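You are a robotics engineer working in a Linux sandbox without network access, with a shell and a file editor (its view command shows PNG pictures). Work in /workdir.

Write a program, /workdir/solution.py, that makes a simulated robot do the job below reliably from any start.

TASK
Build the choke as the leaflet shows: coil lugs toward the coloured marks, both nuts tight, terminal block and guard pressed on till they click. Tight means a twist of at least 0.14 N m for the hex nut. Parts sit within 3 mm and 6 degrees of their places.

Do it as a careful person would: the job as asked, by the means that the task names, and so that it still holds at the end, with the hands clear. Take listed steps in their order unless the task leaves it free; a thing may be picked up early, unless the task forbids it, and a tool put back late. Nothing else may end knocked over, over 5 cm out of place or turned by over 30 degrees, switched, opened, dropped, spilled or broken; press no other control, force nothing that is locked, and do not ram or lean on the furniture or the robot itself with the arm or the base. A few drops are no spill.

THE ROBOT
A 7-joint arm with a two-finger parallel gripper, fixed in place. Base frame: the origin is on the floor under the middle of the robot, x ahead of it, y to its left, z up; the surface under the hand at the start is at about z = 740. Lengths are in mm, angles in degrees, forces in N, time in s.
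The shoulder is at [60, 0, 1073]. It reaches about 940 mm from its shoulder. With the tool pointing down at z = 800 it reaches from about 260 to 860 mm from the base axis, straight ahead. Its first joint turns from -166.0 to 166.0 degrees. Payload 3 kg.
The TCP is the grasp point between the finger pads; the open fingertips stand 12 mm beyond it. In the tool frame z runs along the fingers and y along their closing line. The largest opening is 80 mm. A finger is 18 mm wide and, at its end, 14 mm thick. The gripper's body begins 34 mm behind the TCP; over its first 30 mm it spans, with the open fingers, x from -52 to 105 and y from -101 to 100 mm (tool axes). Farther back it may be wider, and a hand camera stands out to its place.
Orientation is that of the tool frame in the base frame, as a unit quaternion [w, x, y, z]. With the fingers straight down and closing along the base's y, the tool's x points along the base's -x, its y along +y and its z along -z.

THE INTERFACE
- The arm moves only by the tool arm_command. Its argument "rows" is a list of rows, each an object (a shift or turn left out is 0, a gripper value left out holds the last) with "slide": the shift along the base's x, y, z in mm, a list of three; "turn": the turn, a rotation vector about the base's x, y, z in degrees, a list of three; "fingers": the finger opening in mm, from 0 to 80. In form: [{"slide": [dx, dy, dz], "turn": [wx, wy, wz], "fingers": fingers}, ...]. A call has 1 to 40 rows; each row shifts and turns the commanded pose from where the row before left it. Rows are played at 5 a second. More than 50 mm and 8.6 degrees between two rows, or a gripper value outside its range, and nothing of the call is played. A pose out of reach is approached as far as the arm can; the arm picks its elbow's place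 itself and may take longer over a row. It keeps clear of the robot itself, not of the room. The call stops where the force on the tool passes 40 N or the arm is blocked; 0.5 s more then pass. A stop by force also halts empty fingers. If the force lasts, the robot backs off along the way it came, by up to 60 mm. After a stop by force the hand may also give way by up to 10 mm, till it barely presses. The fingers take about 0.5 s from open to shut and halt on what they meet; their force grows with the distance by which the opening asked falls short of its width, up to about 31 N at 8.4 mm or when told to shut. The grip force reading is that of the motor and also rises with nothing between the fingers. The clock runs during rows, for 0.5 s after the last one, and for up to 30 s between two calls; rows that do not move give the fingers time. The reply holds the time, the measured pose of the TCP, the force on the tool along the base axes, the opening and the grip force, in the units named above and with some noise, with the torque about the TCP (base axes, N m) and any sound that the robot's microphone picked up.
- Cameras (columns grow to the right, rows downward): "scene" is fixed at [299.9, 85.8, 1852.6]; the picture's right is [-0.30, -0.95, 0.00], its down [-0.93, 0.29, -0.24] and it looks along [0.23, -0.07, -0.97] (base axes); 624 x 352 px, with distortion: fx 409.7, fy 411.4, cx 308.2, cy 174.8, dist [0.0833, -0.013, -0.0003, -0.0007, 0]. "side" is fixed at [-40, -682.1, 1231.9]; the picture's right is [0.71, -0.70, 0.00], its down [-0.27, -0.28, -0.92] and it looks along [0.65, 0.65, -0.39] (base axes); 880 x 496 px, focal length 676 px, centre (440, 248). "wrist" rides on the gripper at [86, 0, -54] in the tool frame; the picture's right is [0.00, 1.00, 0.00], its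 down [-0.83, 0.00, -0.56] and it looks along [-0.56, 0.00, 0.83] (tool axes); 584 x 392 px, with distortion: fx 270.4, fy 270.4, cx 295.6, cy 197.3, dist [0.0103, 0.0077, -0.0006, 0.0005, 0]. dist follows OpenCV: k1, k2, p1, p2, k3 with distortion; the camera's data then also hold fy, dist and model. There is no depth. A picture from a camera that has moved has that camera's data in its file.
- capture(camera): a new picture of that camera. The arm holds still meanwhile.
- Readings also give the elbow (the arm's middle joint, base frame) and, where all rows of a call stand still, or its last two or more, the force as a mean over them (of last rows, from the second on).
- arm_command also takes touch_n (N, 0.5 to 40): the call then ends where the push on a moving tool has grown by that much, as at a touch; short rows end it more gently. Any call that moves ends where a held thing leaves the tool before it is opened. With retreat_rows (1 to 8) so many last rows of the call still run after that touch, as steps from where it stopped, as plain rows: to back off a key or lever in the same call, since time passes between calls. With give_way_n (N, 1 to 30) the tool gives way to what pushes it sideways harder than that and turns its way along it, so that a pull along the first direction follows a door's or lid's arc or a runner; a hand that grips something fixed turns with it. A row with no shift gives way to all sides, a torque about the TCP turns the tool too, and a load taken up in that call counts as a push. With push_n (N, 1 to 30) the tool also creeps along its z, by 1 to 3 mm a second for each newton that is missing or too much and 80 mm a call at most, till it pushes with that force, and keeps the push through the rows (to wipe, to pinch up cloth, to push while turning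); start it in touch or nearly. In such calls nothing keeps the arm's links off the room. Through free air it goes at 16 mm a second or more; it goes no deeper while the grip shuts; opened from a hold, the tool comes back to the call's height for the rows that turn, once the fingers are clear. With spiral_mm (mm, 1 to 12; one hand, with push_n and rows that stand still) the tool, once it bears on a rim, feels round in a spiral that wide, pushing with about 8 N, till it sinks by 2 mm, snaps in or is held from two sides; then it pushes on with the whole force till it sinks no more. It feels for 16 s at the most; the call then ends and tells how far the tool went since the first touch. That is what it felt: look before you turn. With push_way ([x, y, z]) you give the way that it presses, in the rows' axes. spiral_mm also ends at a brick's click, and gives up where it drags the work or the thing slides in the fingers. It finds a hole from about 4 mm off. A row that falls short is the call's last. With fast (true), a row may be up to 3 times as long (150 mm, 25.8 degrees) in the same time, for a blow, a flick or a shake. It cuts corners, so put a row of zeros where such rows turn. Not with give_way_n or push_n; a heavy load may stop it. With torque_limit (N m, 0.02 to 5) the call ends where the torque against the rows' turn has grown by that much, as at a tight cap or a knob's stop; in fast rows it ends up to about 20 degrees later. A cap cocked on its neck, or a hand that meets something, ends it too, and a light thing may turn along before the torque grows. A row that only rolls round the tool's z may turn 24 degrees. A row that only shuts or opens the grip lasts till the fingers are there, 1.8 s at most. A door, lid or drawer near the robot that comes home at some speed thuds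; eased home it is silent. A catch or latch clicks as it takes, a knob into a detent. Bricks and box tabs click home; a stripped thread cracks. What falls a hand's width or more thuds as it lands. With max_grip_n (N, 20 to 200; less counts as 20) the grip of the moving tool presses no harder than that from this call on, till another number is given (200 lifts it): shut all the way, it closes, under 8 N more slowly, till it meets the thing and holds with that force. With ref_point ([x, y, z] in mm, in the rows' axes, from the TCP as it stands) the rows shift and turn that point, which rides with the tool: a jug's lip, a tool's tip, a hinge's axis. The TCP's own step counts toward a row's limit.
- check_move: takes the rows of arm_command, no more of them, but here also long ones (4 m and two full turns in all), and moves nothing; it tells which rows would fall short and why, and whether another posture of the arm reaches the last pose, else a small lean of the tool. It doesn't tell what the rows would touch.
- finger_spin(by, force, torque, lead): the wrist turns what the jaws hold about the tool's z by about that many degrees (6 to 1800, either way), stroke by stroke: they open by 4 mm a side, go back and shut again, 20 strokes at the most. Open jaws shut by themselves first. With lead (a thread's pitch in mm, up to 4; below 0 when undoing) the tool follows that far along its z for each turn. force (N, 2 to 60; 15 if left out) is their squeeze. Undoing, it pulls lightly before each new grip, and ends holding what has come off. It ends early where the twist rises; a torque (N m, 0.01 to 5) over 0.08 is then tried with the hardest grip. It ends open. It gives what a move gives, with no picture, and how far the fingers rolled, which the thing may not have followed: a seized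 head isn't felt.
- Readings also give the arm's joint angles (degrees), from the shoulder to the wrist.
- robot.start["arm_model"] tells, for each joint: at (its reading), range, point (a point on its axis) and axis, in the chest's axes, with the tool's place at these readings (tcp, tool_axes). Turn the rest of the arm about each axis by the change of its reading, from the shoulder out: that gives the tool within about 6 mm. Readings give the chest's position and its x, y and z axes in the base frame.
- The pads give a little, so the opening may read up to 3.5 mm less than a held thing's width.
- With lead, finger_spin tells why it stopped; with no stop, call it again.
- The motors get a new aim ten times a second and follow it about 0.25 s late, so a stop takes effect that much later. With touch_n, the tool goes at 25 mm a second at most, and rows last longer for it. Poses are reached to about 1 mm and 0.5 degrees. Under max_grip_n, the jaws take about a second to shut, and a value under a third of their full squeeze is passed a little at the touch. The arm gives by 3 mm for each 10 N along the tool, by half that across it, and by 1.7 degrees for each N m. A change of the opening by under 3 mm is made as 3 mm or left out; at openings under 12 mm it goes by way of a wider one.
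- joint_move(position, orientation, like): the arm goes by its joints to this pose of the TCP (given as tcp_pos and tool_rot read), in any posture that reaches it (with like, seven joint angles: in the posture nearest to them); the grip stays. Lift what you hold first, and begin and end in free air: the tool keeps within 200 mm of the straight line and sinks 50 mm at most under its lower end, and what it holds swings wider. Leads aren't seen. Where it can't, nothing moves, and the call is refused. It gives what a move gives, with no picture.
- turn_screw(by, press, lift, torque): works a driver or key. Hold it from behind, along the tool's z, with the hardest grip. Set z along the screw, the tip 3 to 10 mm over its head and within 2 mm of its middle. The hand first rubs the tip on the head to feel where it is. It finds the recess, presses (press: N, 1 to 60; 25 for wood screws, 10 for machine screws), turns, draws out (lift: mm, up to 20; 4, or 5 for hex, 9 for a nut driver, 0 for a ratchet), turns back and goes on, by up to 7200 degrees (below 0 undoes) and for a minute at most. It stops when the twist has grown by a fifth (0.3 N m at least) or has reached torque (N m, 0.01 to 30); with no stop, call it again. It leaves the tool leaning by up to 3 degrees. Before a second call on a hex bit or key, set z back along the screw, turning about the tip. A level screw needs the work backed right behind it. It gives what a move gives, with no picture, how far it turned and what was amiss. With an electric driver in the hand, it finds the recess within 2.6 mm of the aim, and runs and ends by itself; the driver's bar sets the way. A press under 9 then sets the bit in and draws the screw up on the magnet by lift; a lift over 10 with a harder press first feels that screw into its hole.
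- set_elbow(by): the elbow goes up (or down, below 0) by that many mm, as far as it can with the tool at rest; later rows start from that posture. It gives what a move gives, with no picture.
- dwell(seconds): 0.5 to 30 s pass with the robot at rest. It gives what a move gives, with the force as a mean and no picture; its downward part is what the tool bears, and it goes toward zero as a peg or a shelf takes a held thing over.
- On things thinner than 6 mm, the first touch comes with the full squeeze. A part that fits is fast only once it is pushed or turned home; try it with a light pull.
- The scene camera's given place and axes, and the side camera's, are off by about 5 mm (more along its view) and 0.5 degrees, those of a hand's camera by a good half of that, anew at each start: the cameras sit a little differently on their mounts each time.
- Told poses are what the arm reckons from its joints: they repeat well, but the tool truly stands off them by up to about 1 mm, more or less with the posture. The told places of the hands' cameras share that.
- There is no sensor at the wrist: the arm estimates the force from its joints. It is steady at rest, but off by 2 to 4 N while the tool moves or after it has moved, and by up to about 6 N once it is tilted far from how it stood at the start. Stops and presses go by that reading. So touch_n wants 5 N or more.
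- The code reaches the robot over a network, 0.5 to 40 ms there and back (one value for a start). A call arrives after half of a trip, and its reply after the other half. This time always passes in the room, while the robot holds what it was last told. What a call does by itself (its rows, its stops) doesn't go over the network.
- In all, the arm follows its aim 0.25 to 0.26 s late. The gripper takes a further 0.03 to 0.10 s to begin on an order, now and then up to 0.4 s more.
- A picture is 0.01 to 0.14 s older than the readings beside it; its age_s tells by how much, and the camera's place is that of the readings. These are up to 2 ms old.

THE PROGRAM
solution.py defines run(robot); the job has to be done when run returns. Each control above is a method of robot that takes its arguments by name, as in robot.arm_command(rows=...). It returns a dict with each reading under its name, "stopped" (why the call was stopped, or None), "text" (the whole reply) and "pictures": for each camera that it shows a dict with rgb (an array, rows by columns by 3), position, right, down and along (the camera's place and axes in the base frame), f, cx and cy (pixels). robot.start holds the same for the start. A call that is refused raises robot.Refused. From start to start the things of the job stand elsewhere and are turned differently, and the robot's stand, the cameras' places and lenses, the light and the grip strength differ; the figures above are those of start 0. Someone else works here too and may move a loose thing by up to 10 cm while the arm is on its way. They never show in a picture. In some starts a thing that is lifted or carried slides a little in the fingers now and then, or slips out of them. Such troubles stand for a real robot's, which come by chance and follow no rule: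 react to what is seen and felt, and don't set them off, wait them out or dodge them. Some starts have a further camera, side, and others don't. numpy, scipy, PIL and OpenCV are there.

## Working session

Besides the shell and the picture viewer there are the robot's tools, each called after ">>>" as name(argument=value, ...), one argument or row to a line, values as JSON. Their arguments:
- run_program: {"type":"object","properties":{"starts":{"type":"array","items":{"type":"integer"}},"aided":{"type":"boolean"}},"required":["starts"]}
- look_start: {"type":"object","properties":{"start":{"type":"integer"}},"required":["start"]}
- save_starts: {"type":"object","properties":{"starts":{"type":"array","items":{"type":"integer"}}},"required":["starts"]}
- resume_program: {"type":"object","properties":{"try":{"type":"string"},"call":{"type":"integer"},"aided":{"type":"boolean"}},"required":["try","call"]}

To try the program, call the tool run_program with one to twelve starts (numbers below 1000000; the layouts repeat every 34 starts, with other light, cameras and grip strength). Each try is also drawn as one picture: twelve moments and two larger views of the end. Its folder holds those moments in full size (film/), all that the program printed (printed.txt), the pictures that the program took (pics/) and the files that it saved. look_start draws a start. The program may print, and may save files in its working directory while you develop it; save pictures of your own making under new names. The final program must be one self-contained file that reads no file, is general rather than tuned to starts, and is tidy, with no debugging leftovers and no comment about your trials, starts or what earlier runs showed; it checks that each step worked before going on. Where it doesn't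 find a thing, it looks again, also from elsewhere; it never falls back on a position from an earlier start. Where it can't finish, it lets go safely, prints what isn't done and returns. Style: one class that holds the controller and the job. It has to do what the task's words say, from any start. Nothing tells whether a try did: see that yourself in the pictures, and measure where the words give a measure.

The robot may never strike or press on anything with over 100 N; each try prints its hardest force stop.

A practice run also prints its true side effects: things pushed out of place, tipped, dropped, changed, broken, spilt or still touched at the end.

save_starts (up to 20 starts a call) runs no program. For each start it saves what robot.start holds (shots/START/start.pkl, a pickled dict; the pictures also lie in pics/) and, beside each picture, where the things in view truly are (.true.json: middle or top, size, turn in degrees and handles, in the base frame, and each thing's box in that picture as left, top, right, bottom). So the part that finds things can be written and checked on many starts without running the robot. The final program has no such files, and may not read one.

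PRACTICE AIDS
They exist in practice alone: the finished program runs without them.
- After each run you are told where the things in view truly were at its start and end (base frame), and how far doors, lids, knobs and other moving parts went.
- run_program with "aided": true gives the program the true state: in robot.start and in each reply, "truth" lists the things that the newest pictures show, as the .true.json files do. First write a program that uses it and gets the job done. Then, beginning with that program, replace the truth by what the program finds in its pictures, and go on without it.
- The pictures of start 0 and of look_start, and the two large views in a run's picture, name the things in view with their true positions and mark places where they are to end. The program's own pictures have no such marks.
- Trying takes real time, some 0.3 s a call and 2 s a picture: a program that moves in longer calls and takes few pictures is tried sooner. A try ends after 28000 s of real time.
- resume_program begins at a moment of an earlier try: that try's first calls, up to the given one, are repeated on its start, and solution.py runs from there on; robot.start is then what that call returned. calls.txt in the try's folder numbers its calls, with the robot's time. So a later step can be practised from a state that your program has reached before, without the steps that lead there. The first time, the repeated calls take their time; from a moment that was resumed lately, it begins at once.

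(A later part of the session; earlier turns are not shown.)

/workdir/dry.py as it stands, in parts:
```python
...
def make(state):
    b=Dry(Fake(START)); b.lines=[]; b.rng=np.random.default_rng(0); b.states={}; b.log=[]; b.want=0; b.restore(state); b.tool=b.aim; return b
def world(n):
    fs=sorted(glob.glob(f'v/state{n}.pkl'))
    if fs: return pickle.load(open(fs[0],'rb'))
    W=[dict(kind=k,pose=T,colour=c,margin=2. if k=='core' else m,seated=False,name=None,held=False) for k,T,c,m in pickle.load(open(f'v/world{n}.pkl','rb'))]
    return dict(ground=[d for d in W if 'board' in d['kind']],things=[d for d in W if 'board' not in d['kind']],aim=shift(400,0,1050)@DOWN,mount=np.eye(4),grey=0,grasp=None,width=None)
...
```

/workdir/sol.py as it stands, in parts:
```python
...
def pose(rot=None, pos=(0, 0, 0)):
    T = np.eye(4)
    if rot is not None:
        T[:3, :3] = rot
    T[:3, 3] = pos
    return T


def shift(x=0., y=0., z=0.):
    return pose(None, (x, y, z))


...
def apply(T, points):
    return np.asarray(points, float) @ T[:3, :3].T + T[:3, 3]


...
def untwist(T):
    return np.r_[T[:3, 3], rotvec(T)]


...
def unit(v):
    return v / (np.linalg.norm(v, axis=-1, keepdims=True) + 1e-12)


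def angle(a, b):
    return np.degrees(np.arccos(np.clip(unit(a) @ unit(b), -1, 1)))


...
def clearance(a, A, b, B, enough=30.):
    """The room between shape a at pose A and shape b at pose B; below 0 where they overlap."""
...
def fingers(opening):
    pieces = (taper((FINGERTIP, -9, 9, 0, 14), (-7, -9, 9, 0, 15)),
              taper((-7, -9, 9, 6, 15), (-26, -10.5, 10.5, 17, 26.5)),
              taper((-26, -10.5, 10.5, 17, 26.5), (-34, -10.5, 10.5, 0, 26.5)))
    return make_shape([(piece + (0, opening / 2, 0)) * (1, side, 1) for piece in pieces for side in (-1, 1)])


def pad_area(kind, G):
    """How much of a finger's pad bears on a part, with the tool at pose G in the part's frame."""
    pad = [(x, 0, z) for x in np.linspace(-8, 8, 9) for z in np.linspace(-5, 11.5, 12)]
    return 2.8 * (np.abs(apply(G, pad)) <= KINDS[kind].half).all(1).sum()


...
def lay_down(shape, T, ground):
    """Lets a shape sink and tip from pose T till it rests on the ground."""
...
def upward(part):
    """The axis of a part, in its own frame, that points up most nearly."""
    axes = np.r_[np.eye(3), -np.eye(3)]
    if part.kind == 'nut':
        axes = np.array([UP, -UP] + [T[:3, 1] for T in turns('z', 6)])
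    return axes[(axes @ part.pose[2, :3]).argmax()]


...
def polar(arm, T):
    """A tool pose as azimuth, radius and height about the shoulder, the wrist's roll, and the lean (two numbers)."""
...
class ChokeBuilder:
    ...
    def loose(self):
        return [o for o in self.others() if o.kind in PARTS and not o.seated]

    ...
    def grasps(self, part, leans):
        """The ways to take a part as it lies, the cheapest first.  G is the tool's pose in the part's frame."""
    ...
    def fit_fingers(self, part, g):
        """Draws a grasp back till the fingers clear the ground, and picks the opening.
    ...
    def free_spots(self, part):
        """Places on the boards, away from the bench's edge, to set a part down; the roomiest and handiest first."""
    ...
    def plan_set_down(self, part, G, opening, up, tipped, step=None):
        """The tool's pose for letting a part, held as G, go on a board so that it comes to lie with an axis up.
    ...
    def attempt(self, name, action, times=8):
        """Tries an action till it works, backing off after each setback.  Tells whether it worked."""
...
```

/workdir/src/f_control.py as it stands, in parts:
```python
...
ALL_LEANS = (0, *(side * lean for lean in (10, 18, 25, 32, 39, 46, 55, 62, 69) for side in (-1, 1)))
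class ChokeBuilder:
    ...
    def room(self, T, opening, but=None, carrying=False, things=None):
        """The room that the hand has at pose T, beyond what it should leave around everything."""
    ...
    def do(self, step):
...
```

```bash
cd /workdir && sed -n 800,1170p src/f_control.py
```

```text
                release = self.plan_set_down(part, self.grasp, self.width + 8, up, self.grasp[:3, :3] @ -UP)
            if release is None:
                raise RuntimeError(f'there is no place to set the {part.kind} down')
        self.travel(shift(z=45) @ release)
        self.move(shift(z=15) @ release, 10)
        self.move(self.above_ground(shift(z=-1.5) @ release, self.width + 8), 3, touch_n=6)
        self.let_go()
        self.move(self.aim @ shift(z=-45), 12)
        lying = pose(rotation(swing(part.pose[:3, :3] @ up, UP)) @ part.pose[:3, :3], part.pose[:3, 3])
        part.pose, part.views = lay_down(part.shape, lying, self.ground), []

    def slide(self, part, plan):
        """Slides a part over the ground, pushed from behind or dragged under the fingertips."""
        self.travel(shift(z=STANDOFF) @ plan.start, plan.opening)
        self.check_still_there(part)
        if plan.dragged:
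            self.move(shift(z=16) @ plan.start, 10)
            self.move(shift(z=-5) @ plan.start, 2, touch_n=6)
        elif not self.move(plan.start, 5, touch_n=TOUCH):
            raise RuntimeError(f'the fingers met something beside the {part.kind}')
        count = len(self.line(self.aim, plan.motion(1) @ self.aim, 4, 2))
        path = [plan.motion(k / count) @ self.aim for k in range(1, count + 1)]
        if plan.dragged:
            self.follow(path, push_n=TOUCH, push_way=(-UP).tolist())
            self.aim = self.tool
        else:
            self.follow(path, touch_n=18)
            self.move(plan.motion(-1 / count) @ self.aim)
        part.pose, part.views = plan.lying, []
        self.rise(30, 10)

    def choose(self, step):
        """The loose part that suits a step best, one that has fallen on the core first; searches where none is known."""
        for _ in range(3):
            parts = [o for o in self.loose() if o.kind == step.kind and (o.colour == step.colour or not o.views)]
            parts.sort(key=lambda o: (o.colour != step.colour, gap(o.pose, self.core.pose)))
            fallen = [o for o in parts if (np.abs(apply(inv(self.core.pose), o.pose[:3, 3])) < PLATE.high + 20)[:2].all()]
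            if len(parts) > 1 and step.colour is None:
                return fallen[0] if fallen and self.setbacks < 4 else next(
                    (o for o in parts if self.plan_direct(o, step)), parts[0])
            if parts:
                return parts[0]
            self.search_bench()
        raise RuntimeError(f'no {step.kind} is to be found')

    def fetch(self, step):
        """Takes a part for a step, held so that it can go on.  Moves it, or what is in the way, first if need be."""
        for _ in range(8):
            part = self.inspect(self.choose(step))
            for _ in range(2 if part and part.colour == step.colour else 0):
                g = self.plan_direct(part, step)
                self.note('direct', g and (g.width, g.lean, g.opening, g.cost))
                if g is None:
                    self.make_way(part, step)
                    break
                if self.take(part, g):
                    return
        raise RuntimeError(f'no {step.kind} could be taken')

    def make_way(self, part, step):
        """Moves a part to where, and turns it to how, it can be taken for its step; or moves a neighbour away."""
        (_, width, at), half = KINDS[step.kind].grips[0], KINDS[step.kind].half
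        usual = shift(*at[:2], max(at[2] + PAD_MIDDLE, FINGERTIP + 2 - half[2])) @ DOWN
        seat_free = any(self.way_on(step, usual @ turn('y', lean), width + 8, but=part) for lean in self.leans_for(step))
        spot = part.pose if seat_free else self.core.pose @ step.seat
        near = sorted((o for o in self.loose() if o is not part and gap(o.pose, spot) < o.shape.radius + 150),
                      key=lambda o: gap(o.pose, spot) - o.shape.high[2])
        if seat_free and self.rearrange(part, step):
            return
        for other in near:
            if self.plan_move(other) or self.plan_slide(other, None):
                other = self.inspect(other)
                if other is None or self.rearrange(other, None):
                    return
        raise RuntimeError(f'the {part.kind} lies so that the hand cannot take it')

    def rearrange(self, part, step):
        """Sets a part down on free ground, or at least slides it to where it can be taken.  Tells whether it did."""
        for _ in range(2):
            g = self.plan_move(part, step)
            self.note('move', part.kind, g and (g.width, g.lean, g.opening, g.up, polar(self.arm, g.release)))
            if g and self.take(part, g):
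                self.set_down(g.release @ inv(g.G) @ self.grasp, g.up)
                return True
        plan = self.plan_slide(part, step)
        self.note('push', part.kind, plan and (plan.dragged, step_between(part.pose, plan.lying), polar(self.arm, plan.start)))
        if plan:
            self.slide(part, plan)
        return plan is not None

    # ------------------------------------------------------------ putting on

    def line_up(self, step, hover):
        """Looks past the held part from either side at what it goes onto, and gives the part's place."""
        views = []
        for side in (-1, 1):
            for back, aside in ((45, 65) if step.kind == 'bar' else (-30, 50), (0, 50), (-30, 25), (0, 0)):
                T = shift(*hover[:2, :2] @ (back, side * aside), 0) @ hover
                if self.reaches([T])[0] > 2 and self.room(T, self.opening, carrying=True) > 9:
                    break
            self.follow(self.line(self.aim, T, 20) + [T]) if views else self.travel(T)
            views.append(self.snap())
            self.look_in_hand(views[-1])
        under = next((s for s in STEPS if s.kind == step.on), None)
        guide = self.built[under.name] if under else self.core
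        spread = (10, 10, .7, .15, .15, 3) if under else (10, 10, .3, .01, .01, .01)
        found = fit(guide.shape, guide.pose, views, spread=spread, others=self.others(guide))
        self.note('guide', untwist(inv(guide.pose) @ found.pose), found.share)
        if found.share < .25:
            self.find_core_again()
            raise RuntimeError(f'the {step.on} was not where it had been')
        return found.pose @ (shift(z=step.seat[2, 3] - under.seat[2, 3]) if under else step.seat)

    def find_core_again(self):
        """Measures the core's place anew, from higher up; what is built on it goes with it."""
        views = [self.look_at(self.core.pose[:3, 3], 330, roll, 15, but=self.core) for roll in (-50, 50)]
        known, self.things = self.things, []
        leads = self.leads('core', np.eye(4), views, self.plans(views, self.core.pose[:3, 3], 640), 2)
        self.things = known
        if leads:
            moved = max(leads, key=lambda o: o.rank).pose @ inv(self.core.pose)
            for o in [self.core, *self.built.values()]:
                o.pose = moved @ o.pose

    def put_on(self, step):
        """Brings the held part to its place on the core and lets it go there."""
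        part = self.held
        to_rim = step.rim - step.seat[2, 3] + KINDS[step.kind].half[2]
        over = max(STUD_TOP - step.rim + 18, 22)
        self.look_in_hand(self.snap())
        _, S, _ = self.way_for_held(step)
        seat = self.line_up(step, shift(z=to_rim + over) @ self.core.pose @ step.seat @ S @ self.grasp)
        self.way_for_held(step)
        seat = seat @ min(KINDS[step.kind].alike, key=lambda A: np.abs(seat @ A - part.pose)[:3, :3].sum())
        self.move(shift(z=to_rim + over) @ seat @ self.grasp)
        self.move(shift(z=to_rim + 6) @ seat @ self.grasp, 12)
        self.look_in_hand(self.snap())
        lift = self.way_for_held(step)[2]
        home = seat @ self.grasp
        self.settle(shift(z=to_rim + 2) @ home)
        self.insert(step, home, lift)
        self.let_go()
        part.pose = seat
        self.count_as_built(step, part)

    def way_for_held(self, step):
        way = self.way_on(step, self.grasp, self.width + 8)
        if way is None or pad_area(step.kind, self.grasp) < LEAST_PAD_AREA:
            self.set_down()
            raise RuntimeError(f'the {step.kind} was not held so that it could go on')
        return way

    def insert(self, step, home, lift):
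        """Lowers the held part till it is so much above its seat; presses those that click."""
        home_too = lift == 0 or step.kind == 'nut'
        self.rise(home[2, 3] + lift - 2 * home_too - self.tool[2, 3], 3, touch_n=TOUCH)
        self.clicked = self.heard_click()
        self.note('insert', step.name, step_between(home, self.tool), 'lift', lift, self.reply['ft_force'])
        if self.tool[2, 3] - home[2, 3] - lift > 3 and home_too:
            self.follow([self.aim] * 3, push_n=TOUCH, spiral_mm=2.5)
            self.aim = self.tool
            self.clicked |= self.heard_click()
            self.note('spiral', step_between(home, self.tool), self.reply['text'].split('chest axes')[1][50:])
        if self.tool[2, 3] - home[2, 3] - lift > 3:
            raise RuntimeError(f'the {step.kind} caught on its way down')
        for force in (28, 36) if step.on != 'core' else ():
            if not self.clicked:
                self.rise(-16, 2, touch_n=force)
                self.clicked = self.heard_click()
                self.note('press', force, step_between(home, self.tool), self.reply['ft_force'], self.reply.get('heard'))
                self.move(shift(z=.5) @ home, 4)

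    def heard_click(self):
        return any(sound in str(self.reply.get('heard')) for sound in ('snap', 'click'))

    def check_seated(self, step):
        """Draws the hand back and looks whether the part is on its seat.  Presses it down if it stands high."""
        part = self.built[step.name]
        for attempt in range(3):
            self.follow([self.aim] + self.line(self.aim, shift(z=max(70, self.bench + STUD_TOP + 40 - self.aim[2, 3]))
                                               @ self.aim, 20), self.opening)
            self.set_fingers(80)
            views = [self.snap()]
            if attempt:
                views.append(self.look_at(part.pose[:3, 3], 200, but=self.core))
            heights = np.arange(0, step.rim - step.seat[2, 3] + 2 * KINDS[step.kind].half[2], 4)
            fits = [fit(part.shape, shift(z=h) @ part.pose, views, spread=(.3, .3, 5, 3, 3, 1), others=self.others(part))
                    for h in heights]
            found = fits[0] if fits[0].share > .55 else max(fits, key=lambda f: f.share * (f.proof > 0))
            height, tilt = found.pose[2, 3] - part.pose[2, 3], angle(found.pose[:3, 2], part.pose[:3, 2])
            self.note('seated', untwist(inv(part.pose) @ found.pose), found.share, fits[0].share)
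            if found.share > .3 and height < 2.5 and tilt < 5 and (step.on == 'core' or self.clicked or attempt == 2):
                return
            if found.share > .3 and (attempt or step.on != 'core'):
                self.press_down(step, found.pose)
        self.forget(part)
        raise RuntimeError(f'the {step.name} is not on its seat')

    def press_down(self, step, T):
        """Presses with the fingertips on top of a part that is at pose T, on its way to its seat."""
        opening = {'collar': 28, 'coil': 28}.get(step.kind, 0)
        top = apply(T, (0, 0, self.built[step.name].shape.high[2] * np.sign(T[2, 2])))
        poses = [pose((self.core.pose @ turn('z', a) @ DOWN)[:3, :3], top + FINGERTIP * UP) for a in (0, 180)]
        rest = self.others(self.built[step.name])
        for touch, spare in zip(poses, self.reaches(poses)):
            if spare > 3 and self.room(touch, opening, things=rest) > 0:
                self.travel(shift(z=60) @ touch, opening)
                self.move(shift(z=6) @ touch)
                depth = T[2, 3] - self.built[step.name].pose[2, 3] + (0 if step.on == 'core' else 14)
                self.move(shift(z=-depth - 2) @ touch, 2, touch_n=12 if step.on == 'core' else 34)
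                self.clicked |= self.heard_click()
                return

    # ------------------------------------------------------------ the nuts

    def see_nut(self, step, anew=False):
        """Measures the nut on its stud, between the open fingers.  Gives its height over its seat."""
        nut, view = self.built[step.name], self.snap()
        seat = pose(self.core.pose[:3, :3], (*nut.pose[:2, 3], self.core.pose[2, 3] + step.seat[2, 3]))
        spread = (.7, .7, 10, 1, 1, 30)
        found = fit(nut.shape, seat @ shift(z=nut.pose[2, 3] - seat[2, 3])
                    @ turn('z', heading(nut.pose[:3, 0]) - heading(seat[:3, 0])), [view], spread=spread)
        if anew or found.share < .55:
            found = max((fit(nut.shape, seat @ shift(z=h) @ turn('z', a), [view], spread=spread)
                         for h in range(0, 19, 2) for a in (0, 20, 40)), key=lambda f: f.share)
        self.note('nut', untwist(inv(self.core.pose @ step.seat) @ found.pose), found.share)
        if found.share < .35:
            if self.setbacks:
                self.forget(nut)
            raise RuntimeError('the nut is not seen on its stud')
        nut.pose = found.pose
        return found.pose[2, 3] - seat[2, 3]

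    def at_nut(self, nut, roll):
        """The tool's pose round a nut on its stud, for a roll of the wrist.  It leans a little if the arm has to."""
        upright = polar(self.arm, shift(*nut.pose[:3, 3] + 8 * UP) @ DOWN)[:3]
        poses = [from_polar(self.arm, [*upright, roll, 0, lean]) for lean in (0, 1, 2, 3, 4, -2, -4)]
        return next((T for T, spare in zip(poses, self.reaches(poses)) if spare > 1.5), poses[0])

    def roll_by(self, degrees):
        """Rolls the hand about the tool's axis; above 0 is the way that tightens."""
        count = int(abs(degrees) / 23) + 1
        return self.follow([self.aim @ turn('z', degrees * k / count) for k in range(1, count + 1)])

    def go_to_nut(self, step):
        """Brings the open fingers round a nut on its stud.  Gives its height over its seat."""
        nut = self.built[step.name]
        if gap(self.tool, nut.pose) > 22:
            T = self.at_nut(nut, np.clip(polar(self.arm, self.aim)[3], -40, 130))
            self.travel(shift(z=35) @ T, 26)
            self.move(shift(z=max(0, self.core.pose[2, 3] + STUD_TOP + 3 - T[2, 3])) @ T, 6, touch_n=TOUCH)
        self.set_fingers(26)
        return self.see_nut(step, anew=True)

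    def grip_nut(self, nut):
        """Winds the wrist back and grips a nut by its flats.  Gives the degrees that the wrist can then turn."""
        low, high = self.arm.range[6] + (14, -14)
        joint = self.reply['joint angles'][6]
        back = joint - low
        back -= (heading(self.aim[:3, 0]) + back - heading(nut.pose[:3, 0])) % 60
        self.roll_by(-back)
        self.move(self.at_nut(nut, polar(self.arm, self.aim)[3]), 3)
        if not self.grip(13.3):
            raise RuntimeError('the fingers missed the nut on its stud')
        return high - joint + back

    def release_nut(self, step, turned):
        nut = self.built[step.name]
        self.set_fingers(26)
        nut.pose = shift(z=-turned / 360 * THREAD_PITCH) @ nut.pose @ turn('z', -turned)
        return self.see_nut(step)

    def run_down(self, step):
        """Turns a nut down its thread till it is just short of the bar."""
        height = self.go_to_nut(step)
        for _ in range(18):
            if height < 1.5:
                return
            degrees = min(self.grip_nut(self.built[step.name]), (height - 1) / THREAD_PITCH * 360)
            self.roll_by(degrees)
            height = self.release_nut(step, degrees)
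        raise RuntimeError('the nut does not go down its thread')

    def tighten(self, step, stride):
        """Turns a nut till it holds against the jaws and prises them apart.  Gives the greatest twist, in N m."""
        self.go_to_nut(step)
        for _ in range(5):
            most, turned, twist_felt = self.grip_nut(self.built[step.name]), 0, 0.
            least = self.opening
            while turned + stride < most and self.opening < max(least + .9, 13.1):
                self.roll_by(stride)
                turned += stride
                least = min(least, self.opening)
                twist_felt = max(twist_felt, self.reply['wrist_torque'][2])
                self.note('  t', turned, self.opening, self.reply['wrist_torque'][2], self.reply.get('heard'))
            held_back = self.opening >= max(least + .9, 13.1)
            if self.release_nut(step, turned - 12 * held_back) < 2 and held_back:
                return twist_felt
        raise RuntimeError('the nut does not come tight')

    def fasten(self, step):
        """Runs a nut down.  With both down it tightens them in turn, as one alone would lever the bar up."""
        self.run_down(step)
        nuts = [s for s in STEPS if s.kind == 'nut' and s.name in self.built]
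        if len(nuts) == 2:
            for s, stride in zip(nuts[::-1] * 2, (20, 20, 5, 5)):
                if not any(self.tighten(s, stride) > TIGHT or stride > 5 for _ in range(3)):
                    raise RuntimeError(f'the {s.name} is not tight')
                self.rise(40)
        else:
            self.rise(40)

    # ------------------------------------------------------------ the job

    def back_off(self):
        """Draws the hand, and what it holds, clear of whatever it was at."""
        self.aim = self.aim if gap(self.aim, self.tool) < 3 else self.tool
        if not self.held and self.aim[2, 3] < self.bench + STUD_TOP + 30:
            self.set_fingers(self.opening + 8)
            self.move(self.aim @ shift(z=-30), 8)
        self.rise(max(0, self.bench + STUD_TOP + 60 - self.aim[2, 3]), 12)

    def attempt(self, name, action, times=8):
        """Tries an action till it works, backing off after each setback.  Tells whether it worked."""
        for self.setbacks in range(times):
            try:
                if self.setbacks:
                    self.back_off()
                if self.held and self.setbacks % 3 == 0:
                    self.set_down()
                action()
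                return True
            except (RuntimeError, self.robot.Refused) as trouble:
                print(f'{name}: {trouble}')
                self.note('SETBACK', trouble)
        return False

    def do(self, step):
        self.note('STEP', step.name)
        if self.held and (self.held.kind, self.held.colour) != (step.kind, step.colour):
            self.set_down()
        if not self.held and not self.search_lost():
            self.search_bench()
        if step.name not in self.built:
            if not self.held:
                self.fetch(step)
            self.put_on(step)
        if step.kind == 'nut':
            self.fasten(step)
        else:
            self.check_seated(step)
        self.done.add(step.name)

    def withdraw(self):
        """Leaves nothing in the fingers, and the hand well clear of the work."""
        self.back_off()
        self.rise(max(0, self.bench + 260 - self.aim[2, 3]))

    def to_do(self):
        return [step for step in STEPS if step.name not in self.done]

    def run(self):
        going = self.attempt('survey', self.survey, 3)
        for _ in range(2 * len(STEPS)):
            if going and self.to_do():
                going = self.attempt(self.to_do()[0].name, lambda: self.do(self.to_do()[0]))
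        self.attempt('withdrawing', self.withdraw, 4)
        print('Not done: ' + ', '.join(step.name for step in self.to_do()) if self.to_do() else 'The choke is built.')

def run(robot):
    ChokeBuilder(robot).run()
```

```bash
cd /workdir && cat dev.py devsol.py dry.py why.py mk.py ed.py n.sh keep.py show.py; cat t2.py
```

```text
import sys,time,pickle,traceback,copy; sys.path.insert(0,'/workdir')
import sol
from sol import *
np.set_printoptions(suppress=True,precision=2,linewidth=250)
def fmt(w):
    if isinstance(w,(float,np.floating)): return f'{w:.2f}'
    if isinstance(w,(tuple,list)): return '('+' '.join(map(fmt,w))+')'
    return str(w).replace('\n',' ')
class Dev(ChokeBuilder):
    drop=0; drop_at=None; drops=0; window=(0,16); most=99; kinds=None
    def note(self,*w): print(f"{self.reply['clock']:.0f}",f'c{self.robot.n}',f'v{len(self.log)-1}',f'cpu{time.process_time()-self.t0:.0f}',*map(fmt,w),file=self.out,flush=True)
    def note_stop(self,ended):
        if not ended: self.note('stop',str(self.reply['stopped']).replace('the force on the tool ','').split(';')[0],self.tool[:3,3],self.reply['ft_force'],np.round(self.reply['joint angles']))
        if self.reply.get('heard'): self.note('heard',self.reply['heard'])
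    def take(self,part,g):
        ok=super().take(part,g)
        self.drop_at=None
        if ok and self.drops<self.most and self.rng.random()<self.drop and (not self.kinds or part.kind in self.kinds): self.drop_at=self.reply['clock']+self.rng.uniform(*self.window)
        return ok
    def follow(self,path,opening=None,**o):
        if self.held and self.drop_at is not None and not o and opening is None:
            k=max(0,int((self.drop_at-self.reply['clock'])*5))
            if k<len(path):
                self.drop_at=None; self.drops+=1
                if k: super().follow(path[:k])
                self.note('DROP',self.held.kind,untwist(inv(self.core.pose)@self.tool@inv(self.grasp)).round())
                super().follow([self.aim]*2,min(80,self.opening+12)); self.opening=0; self.check_hold()
        return super().follow(path,opening,**o)
    def snap(self):
        v=super().snap(); w=copy.copy(v); w.blockers=[]; w.rgb=cv2.imencode('.png',v.rgb)[1]
        self.log.append((w,[(o.kind,o.pose.copy(),o is self.held) for o in self.boards+self.things])); return v
    def do(self,step):
        self.states[(step.name,self.robot.n)]=self.state(); super().do(step)
    def state(self):
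        def bare(o): return dict(kind=o.kind,pose=o.pose.copy(),colour=o.colour,seated=o.seated,margin=o.margin,name=next((n for n,b in self.built.items() if b is o),None),held=o is self.held)
        return dict(ground=[bare(o) for o in self.boards],things=[bare(o) for o in self.things],lost=[bare(o) for o in self.lost],done=set(self.done),aim=self.aim,mount=self.mount,grey=self.grey,grasp=self.grasp,width=self.width)
    def restore(self,s):
        def full(d):
            o=thing(d['kind'],d['pose'],margin=d['margin']); o.colour=d['colour']; o.seated=d['seated']
            if d['name']: self.built[d['name']]=o
            if d['held']: self.held=o
            if d['kind']=='core': self.core=o
            return o
        self.boards=[full(d) for d in s['ground']]; self.things=[full(d) for d in s['things']]; self.lost=[full(d) for d in s.get('lost',[])]
        self.done=set(s.get('done',self.built))
        self.aim,self.mount,self.grey,self.grasp,self.width=(s[k] for k in('aim','mount','grey','grasp','width'))
class Count:
    def __init__(s,r): s.r=r; s.n=0; s.start=r.start; s.Refused=r.Refused
    def __getattr__(s,k):
        f=getattr(s.r,k)
        def g(**kw): s.n+=1; return f(**kw)
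        return g
def run(robot,resume=None,last=None,**drop):
    b=Dev(Count(robot)); b.out=open('notes.txt','w'); b.log=[]; b.states={}; b.t0=time.process_time(); vars(b).update(drop)
    b.rng=np.random.default_rng(int(robot.start['pictures']['scene']['rgb'].sum()) if robot.start.get('pictures',{}).get('scene') else 0)
    if resume:
        d,call=resume; key,s=next((k,s) for k,s in pickle.load(open(f'/workdir/runs/{d}/states.pkl','rb')).items() if k[1]==call)
        b.restore(s); b.robot.n=call; b.survey=lambda:None
    if last is not None:
        todo=b.to_do; b.to_do=lambda: [s for s in todo() if STEPS.index(s)<=last]
    try: b.run()
    except Exception: traceback.print_exc(file=b.out); print('CRASH')
    b.note('END'); b.out.close(); pickle.dump(b.log,open('log.pkl','wb')); pickle.dump(b.states,open('states.pkl','wb'))
import sys; sys.path.insert(0,'/workdir')
from dev import run
"""Dry run of the planner on recorded worlds, without vision or physics."""
import sys,pickle,glob,time,io,contextlib
import sol,dev
from sol import *
class Fake:
    class Refused(Exception): pass
    def __init__(s,start): s.start=start; s.n=0; s.rows=0
class Dry(dev.Dev):
    verbose=False
    def note(self,*w):
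        if w[0] in('direct','move','SETBACK','STEP','push') or self.verbose:
            self.lines.append(' '.join(map(dev.fmt,w)))
    def follow(self,path,opening=None,**o):
        if path: self.aim=self.tool=path[-1]; self.robot.rows+=len(path)+2.5
        if opening is not None: self.opening=opening or self.want
        self.reply=dict(self.reply,grasp_force=31.,heard='snap',stopped=None)
        return True
    def snap(self):
        if self.held: self.held.pose=self.tool@inv(self.grasp)
        return None
    def take(self,part,g): self.want=g.width-.5; return super().take(part,g)
    def measure(self,kind,T,views,but=None):
        o=thing(kind,T); o.share=o.proof=.8; return o
    def inspect(self,part):
        self.look_at(part.pose[:3,3],160+part.shape.radius/2,but=part); part.views=[None]; return part
    def forget_moved(self,views): return []
    def look_in_hand(self,view): pass
    def settle(self,goal): self.follow([goal])
    def insert(self,step,home,lift): self.follow([shift(z=lift)@home]); self.clicked=True
    def fasten(self,step): self.see_nut=lambda *a,**k:0; self.rise(40); self.go_to_nut(step); self.rise(40)
    def search_bench(self): raise RuntimeError('search')
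    def search_lost(self): return True
    def mend_posture(self): pass
sol.fit=lambda shape,T,*a,**k: SimpleNamespace(pose=T,share=.8,proof=100.)
START=pickle.load(open('shots/0/start.pkl','rb'))
def make(state):
    b=Dry(Fake(START)); b.lines=[]; b.rng=np.random.default_rng(0); b.states={}; b.log=[]; b.want=0; b.restore(state); b.tool=b.aim; return b
def world(n):
    fs=sorted(glob.glob(f'v/state{n}.pkl'))
    if fs: return pickle.load(open(fs[0],'rb'))
    W=[dict(kind=k,pose=T,colour=c,margin=2. if k=='core' else m,seated=False,name=None,held=False) for k,T,c,m in pickle.load(open(f'v/world{n}.pkl','rb'))]
    return dict(ground=[d for d in W if 'board' in d['kind']],things=[d for d in W if 'board' not in d['kind']],aim=shift(400,0,1050)@DOWN,mount=np.eye(4),grey=0,grasp=None,width=None)
def state_at(d,call): return next(s for k,s in pickle.load(open(f'runs/{d}/states.pkl','rb')).items() if k[1]==call)
def dry(n,state=None):
    b=make(state or world(n)); t=time.process_time(); bad=[]
    for st in STEPS:
        if st.name in b.built: continue
        with contextlib.redirect_stdout(io.StringIO()): ok=b.attempt(st.name,lambda:b.do(st),2)
        if not ok:
            bad.append(st.name+': '+b.lines[-1][8:]); P=[o for o in b.things if o.kind==st.kind and not o.seated and o.colour==st.colour]
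            o=b.held or (P[0] if P else thing(st.kind,np.eye(4)))
            if not P and not b.held: b.things.append(o)
            else: bad[-1]+=f' r={np.hypot(o.pose[0,3]-60,o.pose[1,3]):.0f} in core {(inv(b.core.pose)@o.pose)[:3,3].round()} up {upward(o)}'
            b.held=None; o.pose=b.core.pose@st.seat; o.seated=True; o.margin=.3; b.built[st.name]=o
    mv=[l.split()[1]+'('+l.split()[2][1:]+','+l.split()[3]+')' if l[0]=='m' else ('DRAG ' if 'True' in l else 'PUSH ')+l.split()[1] for l in b.lines if l.startswith(('move','push')) and 'None' not in l]
    return b,f"{n}: cpu {time.process_time()-t:.0f} motion {b.robot.rows/5:.0f}s setbacks {sum(l.startswith('SETB') for l in b.lines)} {' '.join(mv)}"+''.join('\n    FAIL '+x for x in bad)
if __name__=='__main__':
    from multiprocessing import Pool
    ns=[int(a) for a in sys.argv[1].split(',')] if sys.argv[1]!='all' else sorted({int(''.join(filter(str.isdigit,f))) for f in glob.glob('v/world*.pkl')+glob.glob('v/state*.pkl')})
    def one(n):
        import signal
        def late(*a): raise TimeoutError
        signal.signal(signal.SIGALRM,late); signal.alarm(70)
        try: b,s=dry(n)
        except TimeoutError: return f"{n}: TIMEOUT"
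        finally: signal.alarm(0)
        return s+('\n'+'\n'.join(b.lines) if len(sys.argv)>2 else '')
    for s in Pool(2).imap(one,ns): print(s,flush=True)
from dry import *
def upto(n,k):
    b=make(world(n))
    for st in STEPS[:k]:
        P=[o for o in b.things if o.kind==st.kind and not o.seated and o.colour==st.colour]; o=P[0] if P else thing(st.kind,np.eye(4))
        if not P: b.things.append(o)
        o.pose=b.core.pose@st.seat; o.seated=True; o.margin=.3; b.built[st.name]=o
    return b,STEPS[k],next(o for o in b.loose() if o.kind==STEPS[k].kind)
if __name__=='__main__':
  for a in sys.argv[1:]:
    b,st,part=upto(*map(int,a.split(':'))); print(a,part.kind,'tilt',angle(part.pose[:3,2],UP).round(),'z',part.pose[2,3].round(),'rel heading',wrap(heading(part.pose[:3,0])-polar(b.arm,part.pose)[0]).round())
    print('  grasps',[(g.width,g.lean,b.fit_fingers(part,g)) for g in b.grasps(part,ALL_LEANS)][:12])
    rows=[]
    for dragged,at,m in b.slides(part):
        S=b.drags(part,at,14) if dragged else b.pushes(part,at,m)
        ly=b.slid(part,lambda s:m(.8*s))
        if ly is None: continue
        sp=b.reaches(S,part) if S else []; rm=max([b.room(T,14*dragged,but=part) for T,s in zip(S,sp) if s>3],default=-99)
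        G=b.supposing(part,ly,lambda:b.grasps(part,ALL_LEANS)); gr=max([b.room(ly@g.G,g.width+5,but=part) for g in G],default=-99)
        d=untwist(inv(part.pose)@ly)
        rows.append(f"{'D' if dragged else 'P'} {d[0]:.0f},{d[1]:.0f},{d[5]:.0f} r{polar(b.arm,ly)[1]:.0f} t{angle(ly[:3,2],UP):.0f} hand {rm:.0f} grasp {len(G)}/{gr:.0f}"+(' OK' if b.supposing(part,ly,lambda:b.plan_move(part,st)) else ''))
    print('  ',' | '.join(rows))
import glob,re
s=''.join(open(f).read() for f in sorted(glob.glob('/workdir/src/*.py')))
open('/workdir/sol.py','w').write(s)
open('/workdir/final.py','w').write(''.join(l for l in s.splitlines(True) if not re.match(r'\s*self\.note',l)))
compile(open('/workdir/final.py').read(),'final','exec')
def rep(old,new,f='f_control'):
    p=f'/workdir/src/{f}.py'; s=open(p).read()
    assert s.count(old)==1,(s.count(old),old[:80]); open(p,'w').write(s.replace(old,new))
def method(name,new,f='f_control'):
    """Replaces a whole method (or function) by new text."""
    import re
    p=f'/workdir/src/{f}.py'; s=open(p).read(); ind='    ' if f=='f_control' else ''
    m=re.search(rf'^{ind}def {name}\(.*?(?=^{ind}(?:def |@|# -----)|^def |^[A-Z]|\Z)',s,re.S|re.M); assert m,name
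    tail='\n' if ind else '\n\n'
    open(p,'w').write(s[:m.start()]+(new.strip('\n')+'\n'+tail if new.strip() else '')+s[m.end():])
#!/bin/bash
# n.sh RUN_START regex [after] [max]
d=$(ls -d /workdir/runs/*_start$1|tail -1); grep -E -A${3:-0} ${B:+-B$B} "${2:-.}" $d/notes.txt | grep -v '^--' | head -${4:-60} | sed -E 's/ cpu[0-9]+//; s/ +/ /g' | cut -c1-${W:-170}
import glob,pickle,os
for f in sorted(glob.glob('runs/*/states.pkl')):
    S=pickle.load(open(f,'rb')); n=int(f.split('start')[1].split('/')[0])%34
    for k,s in list(S.items())[:1]:
        if k[0].startswith('lower collar at the yellow') and len(s['things'])==18 and len(s['ground'])==2 and not os.path.exists(f'v/state{n}.pkl'): pickle.dump(s,open(f'v/state{n}.pkl','wb'))
import sys,pickle,glob
from sol import *
def load(d=None):
    L=pickle.load(open((d or sorted(glob.glob('runs/*'))[-1])+'/log.pkl','rb'))
    for v,_ in L:
        if v.rgb.ndim<3: v.rgb=cv2.imdecode(v.rgb,1)
    return L
def draw(v,items,s=1.5,crop=None,lines=True):
    im=cv2.resize(v.rgb[::-1,::-1,::-1],None,fx=s,fy=s,interpolation=cv2.INTER_CUBIC)
    O=[thing(k,T) for k,T,*_ in items if k in KINDS]; keep=v.blockers; v.blockers=[]
    for o in O if lines else []:
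        P,_=seen_edges(v,o.shape,o.pose,[q for q in O if q is not o])
        if len(P):
            for p in ((v.size-.5-project(v,apply(o.pose,P)))*s-.5).round().astype(int): im[p[1]:p[1]+2,p[0]:p[0]+2]=(255,255,0)
    v.blockers=keep
    return im
def sheet(ims,cols=2,name='a'):
    ims=list(ims)
    while len(ims)%cols: ims.append(ims[0]*0)
    cv2.imwrite(f'v/{name}.png',np.vstack([np.hstack(ims[i:i+cols]) for i in range(0,len(ims),cols)]))
if __name__=='__main__':
    a=sys.argv[1:]; d=a.pop(0) if a and a[0].startswith('runs') else None
    L=load(d)
    if not a: print([(i,[k for k,T,h in t if h]) for i,(v,t) in enumerate(L) if any(h for k,T,h in t)],len(L))
    else: sheet([draw(*L[int(i)][:2],s=1.5 if len(a)<5 else 1) for i in a],2 if len(a)<5 else 3)
def crop(v,items,kind,size=110,out=200,lines=True,near=None):
    c=[t for t in items if t[0]==kind]; 
    T=min(c,key=lambda t:gap(t[1],v.tool if near is None else shift(*near)))[1]
    s=out/size; im=draw(v,items,s,lines=lines); p=((v.size-project(v,T[:3,3][None])[0])*s).astype(int)
    im=cv2.copyMakeBorder(im,out,out,out,out,0); p=np.clip(p,0,np.array(im.shape[1::-1])-2*out)+out
    return im[p[1]-out//2:p[1]+out//2,p[0]-out//2:p[0]+out//2]
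from sv import *
OFF={'core':shift(z=-68),'coil':shift(y=4.5),'bar':shift(z=-3.5),'block':shift(z=-5.5),'nut':turn('z',30)}
class R: pass
class B(ChokeBuilder):
    def note(self,*w):
        if len(sys.argv)>2 and w[1] in sys.argv[2].split(','): print('   ',*w)
for n,V,st,T in surveys():
    if str(n) not in sys.argv[1].split(',') and sys.argv[1]!='all': continue
    r=R(); r.start=st; b=B(r); t0=time.time()
    single=[]
    for v in V[:5]:
        b.things=[]; b.find_missing(['core'],[v],b.plans([v],apply(v.camera,(0,-100,345)),900))
        t=next(t for t in T if t['name'].endswith('core')); P=shift(*t['centre'])@turn('z',t['yaw'])@OFF['core']
        single.append(f'{gap(b.things[0].pose,P):.0f}/{b.things[0].proof:.2f}' if b.things else '-')
    t1=time.time(); b.things=[thing('core',P)]; b.core=b.things[0]
    b.core.pose,b.mount,sh=calibrate(b.core.shape,b.core.pose,V,b.mount)
    plan=b.plans(V,b.core.pose[:3,3],1400)
    b.find_missing(FURNITURE[:2],V,plan)
    b.grey=np.median(np.concatenate([colours_at(V,apply(o.pose,o.shape.inner)) for o in b.boards]),0)
    b.find_missing(FURNITURE[2:]+PARTS,V,plan)
    msg=[]
    for t in T:
        k=t['name'].split()[-1]
        if k in('board','core'): continue
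        P=shift(*t['centre'])@turn('z',t['yaw'])@OFF.get(k,np.eye(4))
        C=[o for o in b.things if o.kind==k and gap(o.pose,P)<12]
        if not C: msg.append(f"MISS {k} {t['centre']} tilt {t['tilt']}"); continue
        o=C[0]; o.ok=1
        tilt=min(angle((o.pose@S)[:3,2],UP) for S in KINDS[k].alike)
        yaw=min(abs(wrap(heading((o.pose@S)[:3,0])-heading(P[:3,0]))) for S in KINDS[k].alike)
        if abs(tilt-t['tilt'])>6 or gap(o.pose,P)>5 or (yaw>6 and t['tilt']<60): msg.append(f"{k} d={gap(o.pose,P):.0f} tilt {tilt:.0f}/{t['tilt']} yaw {yaw:.0f}")
    msg+=[f'FALSE {o.kind} {o.pose[:3,3]} {o.rank:.2f}' for o in b.things if KINDS[o.kind].grips and not hasattr(o,'ok')]
    print(n,f'{t1-t0:.1f} {time.time()-t1:.1f}s',single,[o.colour for o in b.things if o.colour],[f'{o.kind} {o.proof:.2f}' for o in b.boards+b.things[1:] if not KINDS[o.kind].grips],'min proof',min(round(o.proof,2) for o in b.things if hasattr(o,'ok')));print('   ',msg)
    pickle.dump([(o.kind,o.pose,o.colour,o.margin) for o in b.boards+b.things],open(f'v/world{n}.pkl','wb'))
```

```bash
cd /workdir && export OMP_NUM_THREADS=1 OPENBLAS_NUM_THREADS=1 && python mk.py && time python dry.py all 2>&1 | cut -c1-200; ls v/state*
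```

```text
0: cpu 9 motion 487s setbacks 0 collar(50,0)
1: cpu 9 motion 434s setbacks 2 bar(24,-10)
    FAIL iron yoke: the yoke lies so that the hand cannot take it r=696 in core [ 93. 174.   8.] up [0. 0. 1.]
2: cpu 13 motion 474s setbacks 0 nut(13,10) PUSH block
3: cpu 10 motion 546s setbacks 0 coil(48,-18) PUSH bar bar(24,18) guard(33,10)
4: cpu 9 motion 507s setbacks 0 coil(48,25) collar(50,0) nut(15,-18)
5: cpu 10 motion 503s setbacks 0 collar(50,-10) PUSH block block(32,-32)
6: cpu 12 motion 582s setbacks 0 coil(59,-46) collar(50,-18) PUSH block block(32,-10) PUSH guard guard(33,25)
7: cpu 9 motion 482s setbacks 0 nut(13,-10) block(32,10)
8: cpu 10 motion 556s setbacks 0 collar(50,-18) collar(50,0) yoke(22,32) yoke(24,-62) guard(33,10)
9: cpu 8 motion 483s setbacks 0 coil(48,0) block(32,25)
10: cpu 9 motion 482s setbacks 0 collar(50,0) bar(24,-25)
11: cpu 9 motion 498s setbacks 0 coil(48,0) bar(24,10)
12: cpu 10 motion 525s setbacks 0 nut(15,25) block(32,-32) guard(33,46)
13: cpu 12 motion 509s setbacks 0 coil(48,55) DRAG bar bar(24,32)
14: cpu 11 motion 428s setbacks 2 coil(48,0)
    FAIL upper collar at the red mark: the collar lies so that the hand cannot take it r=242 in core [ 170. -165.    7.] up [0. 0. 1.]
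15: cpu 13 motion 593s setbacks 0 coil(59,-25) collar(50,0) bar(24,-18) nut(15,0) PUSH block block(32,39) guard(33,-25)
16: cpu 10 motion 544s setbacks 0 coil(59,-25) coil(48,0) collar(50,32) guard(33,46)
17: cpu 11 motion 482s setbacks 0 PUSH yoke nut(13,10) guard(33,18)
18: TIMEOUT
19: cpu 10 motion 495s setbacks 0 nut(13,10)
20: cpu 8 motion 461s setbacks 2 coil(48,10) block(32,-18)
    FAIL nut at the red end: search
21: cpu 10 motion 508s setbacks 0 collar(50,39) block(32,18)
22: cpu 14 motion 598s setbacks 0 coil(59,25) DRAG collar collar(50,-10) yoke(22,-32) yoke(24,-62) bar(24,18) nut(15,32)
23: cpu 12 motion 566s setbacks 0 nut(13,10) nut(13,-18) PUSH block block(32,25) guard(33,10)
24: cpu 9 motion 473s setbacks 0 nut(13,-10)
25: cpu 13 motion 550s setbacks 0 coil(48,0) collar(50,25) collar(50,-10) nut(13,18) PUSH block guard(33,-25)
26: cpu 13 motion 566s setbacks 0 coil(59,-25) DRAG collar collar(50,0) nut(15,-18) guard(33,10)
27: cpu 11 motion 549s setbacks 0 coil(59,18) nut(13,-10) PUSH block block(32,-18)
28: cpu 11 motion 492s setbacks 0 collar(50,0) DRAG bar nut(15,32)
29: cpu 10 motion 529s setbacks 0 yoke(22,32) yoke(24,-62) nut(13,-18)
30: cpu 12 motion 564s setbacks 0 yoke(22,-32) yoke(24,62) nut(15,-10) nut(15,32) PUSH block
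31: cpu 10 motion 522s setbacks 0 coil(48,-10) collar(50,0) PUSH bar guard(33,25)
32: cpu 14 motion 545s setbacks 0 coil(48,0) nut(15,-25) DRAG block block(32,18)
33: cpu 9 motion 482s setbacks 0 collar(50,0) nut(13,10)
v/state0.pkl
v/state1.pkl
v/state13.pkl
v/state14.pkl
v/state22.pkl
v/state26.pkl
v/state27.pkl
v/state28.pkl
v/state30.pkl
v/state32.pkl
v/state5.pkl
v/state6.pkl
v/state8.pkl
real	3m33.365s
user	7m1.476s
sys	0m0.582s
```

```bash
cd /workdir && W=200 ./n.sh 14 "direct|move|push|SETB|STEP" 0 60
```

```text
47 c33 v15 STEP lower collar at the yellow mark
56 c35 v16 direct (52 0 66 1.83)
88 c57 v21 STEP lower collar at the green mark
95 c59 v22 direct (52 10 66 3.00)
128 c81 v27 STEP lower collar at the red mark
132 c83 v28 direct (52 10 66 3.13)
160 c104 v33 STEP yellow coil
164 c106 v34 direct None
164 c106 v34 move coil (48 0 62 [0. 0. 1.] [ 19.93 505.4 787.97 -29.93 0. -0. ])
168 c108 v35 move coil (48 0 57 [0. 0. 1.] [ 19.93 505.4 787.97 -29.93 0. -0. ])
188 c122 v37 direct (59 0 73 0.00)
222 c144 v42 STEP green coil
228 c146 v43 direct (59 0 73 1.50)
257 c166 v48 STEP red coil
260 c168 v49 direct (59 0 73 0.50)
292 c189 v54 STEP upper collar at the yellow mark
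296 c191 v55 direct (52 0 66 0.51)
325 c213 v60 STEP upper collar at the green mark
332 c216 v61 direct (52 0 66 0.00)
363 c238 v66 STEP upper collar at the red mark
371 c241 v67 direct None
371 c241 v67 move collar (50 32 64 [0. 0. 1.] [ 27.57 501.37 763.71 2.43 -1.36 31.97])
395 c256 v69 direct (52 0 66 0.53)
424 c277 v74 STEP iron yoke
427 c279 v75 direct (24 0 38 0.00)
460 c303 v80 STEP clamp bar
467 c305 v81 direct (24 0 38 0.00)
501 c327 v86 STEP nut at the yellow end
510 c329 v87 direct (13 10 27 3.30)
607 c392 v99 STEP nut at the red end
611 c394 v100 direct (13 10 27 6.29)
778 c534 v123 STEP terminal block
786 c537 v124 direct (32 0 46 0.00)
820 c564 v129 STEP terminal guard
826 c567 v130 direct (33 0 47 0.00)
```

```bash
cd /workdir && export OMP_NUM_THREADS=1 OPENBLAS_NUM_THREADS=1 && cat > x.py <<'E'
from why import *
b=make(world(14))
for st in STEPS[:8]:
    b.attempt(st.name,lambda:b.do(st),2)
st=STEPS[8]; part=[o for o in b.loose() if o.kind=='collar'][0]
print(untwist(part.pose),polar(b.arm,part.pose)[:3])
G=b.grasps(part,ALL_LEANS)
print([(g.width,g.lean,round(g.cost,1),b.fit_fingers(part,g)) for g in G])
print(np.array(b.free_spots(part)).round())
for g in G:
    if hasattr(g,'opening'):
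        up=upward(part)
        print(g.width,g.lean,b.plan_set_down(part,g.G,g.width+8,up,up) is not None,b.plan_set_down(part,g.G,g.width+8,up,up,st) is not None, pad_area('collar',g.G))
b=make(world(1))
for st in STEPS[:9]:
    b.attempt(st.name,lambda:b.do(st),2)
part=[o for o in b.loose() if o.kind=='yoke'][0]; print(untwist(part.pose),angle(part.pose[:3,2],UP))
E
python x.py
```

```text
[289.49  77.68 747.42   0.58   6.16 118.84] [ 18.69 242.38 747.42]
[(50, 25, 2.5, False), (50, -25, 2.5, False), (50, 18, np.float64(2.9), False), (50, -18, np.float64(2.9), False), (50, 32, 3.2, False), (50, 10, np.float64(3.5), False), (50, -10, np.float64(3.5), False), (50, 39, 3.9, False), (50, 46, 4.6, False), (52, 25, np.float64(4.7), False), (52, -25, np.float64(4.7), False), (52, 46, np.float64(4.7), False), (52, 32, np.float64(4.8), False), (52, -32, np.float64(4.8), False), (52, 39, np.float64(4.8), False), (52, 25, np.float64(5.0), False), (52, 32, np.float64(5.3), False), (52, 55, 5.5, False), (52, 39, np.float64(5.5), False), (52, 46, np.float64(5.7), False)]
[[530. 292. 748.]
 [532. 232. 748.]
 [534. 172. 748.]
 [470. 289. 748.]
 [472. 229. 748.]
 [474. 169. 748.]
 [410. 287. 748.]
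 [412. 227. 748.]
 [350. 285. 748.]
 [414. 167. 748.]
 [352. 225. 748.]
 [354. 165. 748.]]
[ 371.18 -622.68  747.76   -1.03   -1.12   55.11] 1.4618864557673092
```

```bash
cd /workdir && export OMP_NUM_THREADS=1 OPENBLAS_NUM_THREADS=1 && cat > x.py <<'E'
from why import *
b=make(world(14))
for st in STEPS[:8]:
    b.attempt(st.name,lambda:b.do(st),2)
st=STEPS[8]; part=[o for o in b.loose() if o.kind=='collar'][0]
print(apply(part.pose,part.shape.corners)[:,2].min(), lay_down(part.shape,part.pose,b.ground)[:3,3])
for g in b.grasps(part,ALL_LEANS)[:9]:
    back = unit(part.pose[2, :3] - g.G[:3, 1] * (part.pose[2, :3] @ g.G[:3, 1]))
    for slack in (14,5):
        opening,G=min(g.width+slack,80),g.G
        for _ in range(3):
            short = -min(clearance(fingers(round(opening)), part.pose @ G, o.shape, o.pose) - o.margin for o in b.ground)
            G = shift(*back * max(short, 0)) @ G
        print(g.width,g.lean,slack,(G-g.G)[:3,3],pad_area('collar',G),[round(b.room(part.pose @ G @ shift(z=-h), opening + min(h / 4, 3), part),1) for h in (0,12,30)])
E
python x.py; B=3 W=200 ./n.sh 14 "collar \(50 32" 6; diff <(grep -A22 'def fit_fingers' src_020/f_control.py) <(grep -A22 'def fit_fingers' src/f_control.py)
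```

```text
740.3856394955961 [289.49  77.68 752.  ]
50 25 14 [0.   0.53 6.53] 0.0 [np.float64(-0.0), np.float64(10.4), np.float64(21.7)]
50 25 5 [0.   0.52 6.36] 2.8 [np.float64(-0.0), np.float64(10.3), np.float64(21.5)]
50 -25 14 [0.   0.53 6.53] 0.0 [np.float64(-0.0), np.float64(10.4), np.float64(21.7)]
50 -25 5 [0.   0.52 6.36] 2.8 [np.float64(-0.0), np.float64(10.3), np.float64(21.5)]
50 18 14 [0.   0.54 6.64] 0.0 [np.float64(-0.0), np.float64(11.0), 22.0]
50 18 5 [0.   0.53 6.47] 2.8 [np.float64(-0.0), np.float64(11.0), 22.0]
50 -18 14 [0.   0.54 6.64] 0.0 [np.float64(-0.0), np.float64(11.0), 22.0]
50 -18 5 [0.   0.53 6.47] 2.8 [np.float64(-0.0), np.float64(11.0), 22.0]
50 32 14 [0.   0.52 6.41] 0.0 [np.float64(-0.0), np.float64(9.1), np.float64(20.6)]
50 32 5 [0.   0.51 6.24] 2.8 [np.float64(-0.0), np.float64(9.0), np.float64(20.5)]
50 10 14 [0.   0.55 6.76] 0.0 [np.float64(-0.0), np.float64(11.5), 22.0]
50 10 5 [0.   0.54 6.59] 2.8 [np.float64(-0.0), np.float64(11.5), 22.0]
50 -10 14 [0.   0.55 6.76] 0.0 [np.float64(-0.0), np.float64(11.5), 22.0]
50 -10 5 [0.   0.54 6.59] 2.8 [np.float64(-0.0), np.float64(11.5), 22.0]
50 39 14 [0.   0.51 6.28] 2.8 [np.float64(-0.0), np.float64(8.6), np.float64(19.5)]
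50 39 5 [0.   0.5  6.11] 2.8 [np.float64(-0.0), np.float64(8.6), np.float64(19.4)]
50 46 14 [0.   0.5  6.16] 2.8 [np.float64(-0.0), np.float64(7.5), np.float64(16.5)]
50 46 5 [0.   0.49 5.99] 2.8 [np.float64(-0.0), np.float64(7.5), np.float64(16.4)]
371 c240 v66 elbow 172.60 (-46.70 -11.30 69.80 163.50 15.90 46.00 -11.90)
371 c241 v67 inspect collar None [ 1.23 -2.25 1.69 -10.19 0.18 -2.1 ] 0.66 ((0.99 0.31) (0.99 0.30))
371 c241 v67 direct None
371 c241 v67 move collar (50 32 64 [0. 0. 1.] [ 27.57 501.37 763.71 2.43 -1.36 31.97])
374 c243 v68 before grasp [-0.16 -0.13 -0.98 -2.8 -0.23 -0.05] 0.65
379 c247 v68 grip 49.00 39.10
386 c250 v68 elbow 39.24 (9.30 35.10 19.70 110.30 -12.40 69.30 6.70)
390 c252 v68 stop stopped in row 6: the force on the tool changed by as much as was asked; the commanded pose now lies on the row's line, as far along as the tool got [504.1 231.6 764.4] (-1.70 -0.30 
395 c256 v69 inspect collar None [-0.52 -0.44 -0.52 -0.08 0.02 -0.02] 0.81 ((1.00 0.38) (1.00 0.21))
395 c256 v69 direct (52 0 66 0.53)
14,15c14,15
<             covered = PAD_CELL * (np.abs(apply(G, PAD)) <= KINDS[part.kind].half).all(1).sum()
<             if covered > 35 and all(self.room(part.pose @ G @ shift(z=-h), opening + min(h / 4, 3), part, things=near) > -.2
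---
>             covered = pad_area(part.kind, G)
>             if covered > LEAST_PAD_AREA and all(self.room(part.pose @ G @ shift(z=-h), opening + min(h / 4, 3), part, things=near) > -.2
```

```bash
cd /workdir && python mk.py && cat solution.py
```

```text
import sys; sys.path.insert(0,'/workdir')
from dev import run
```

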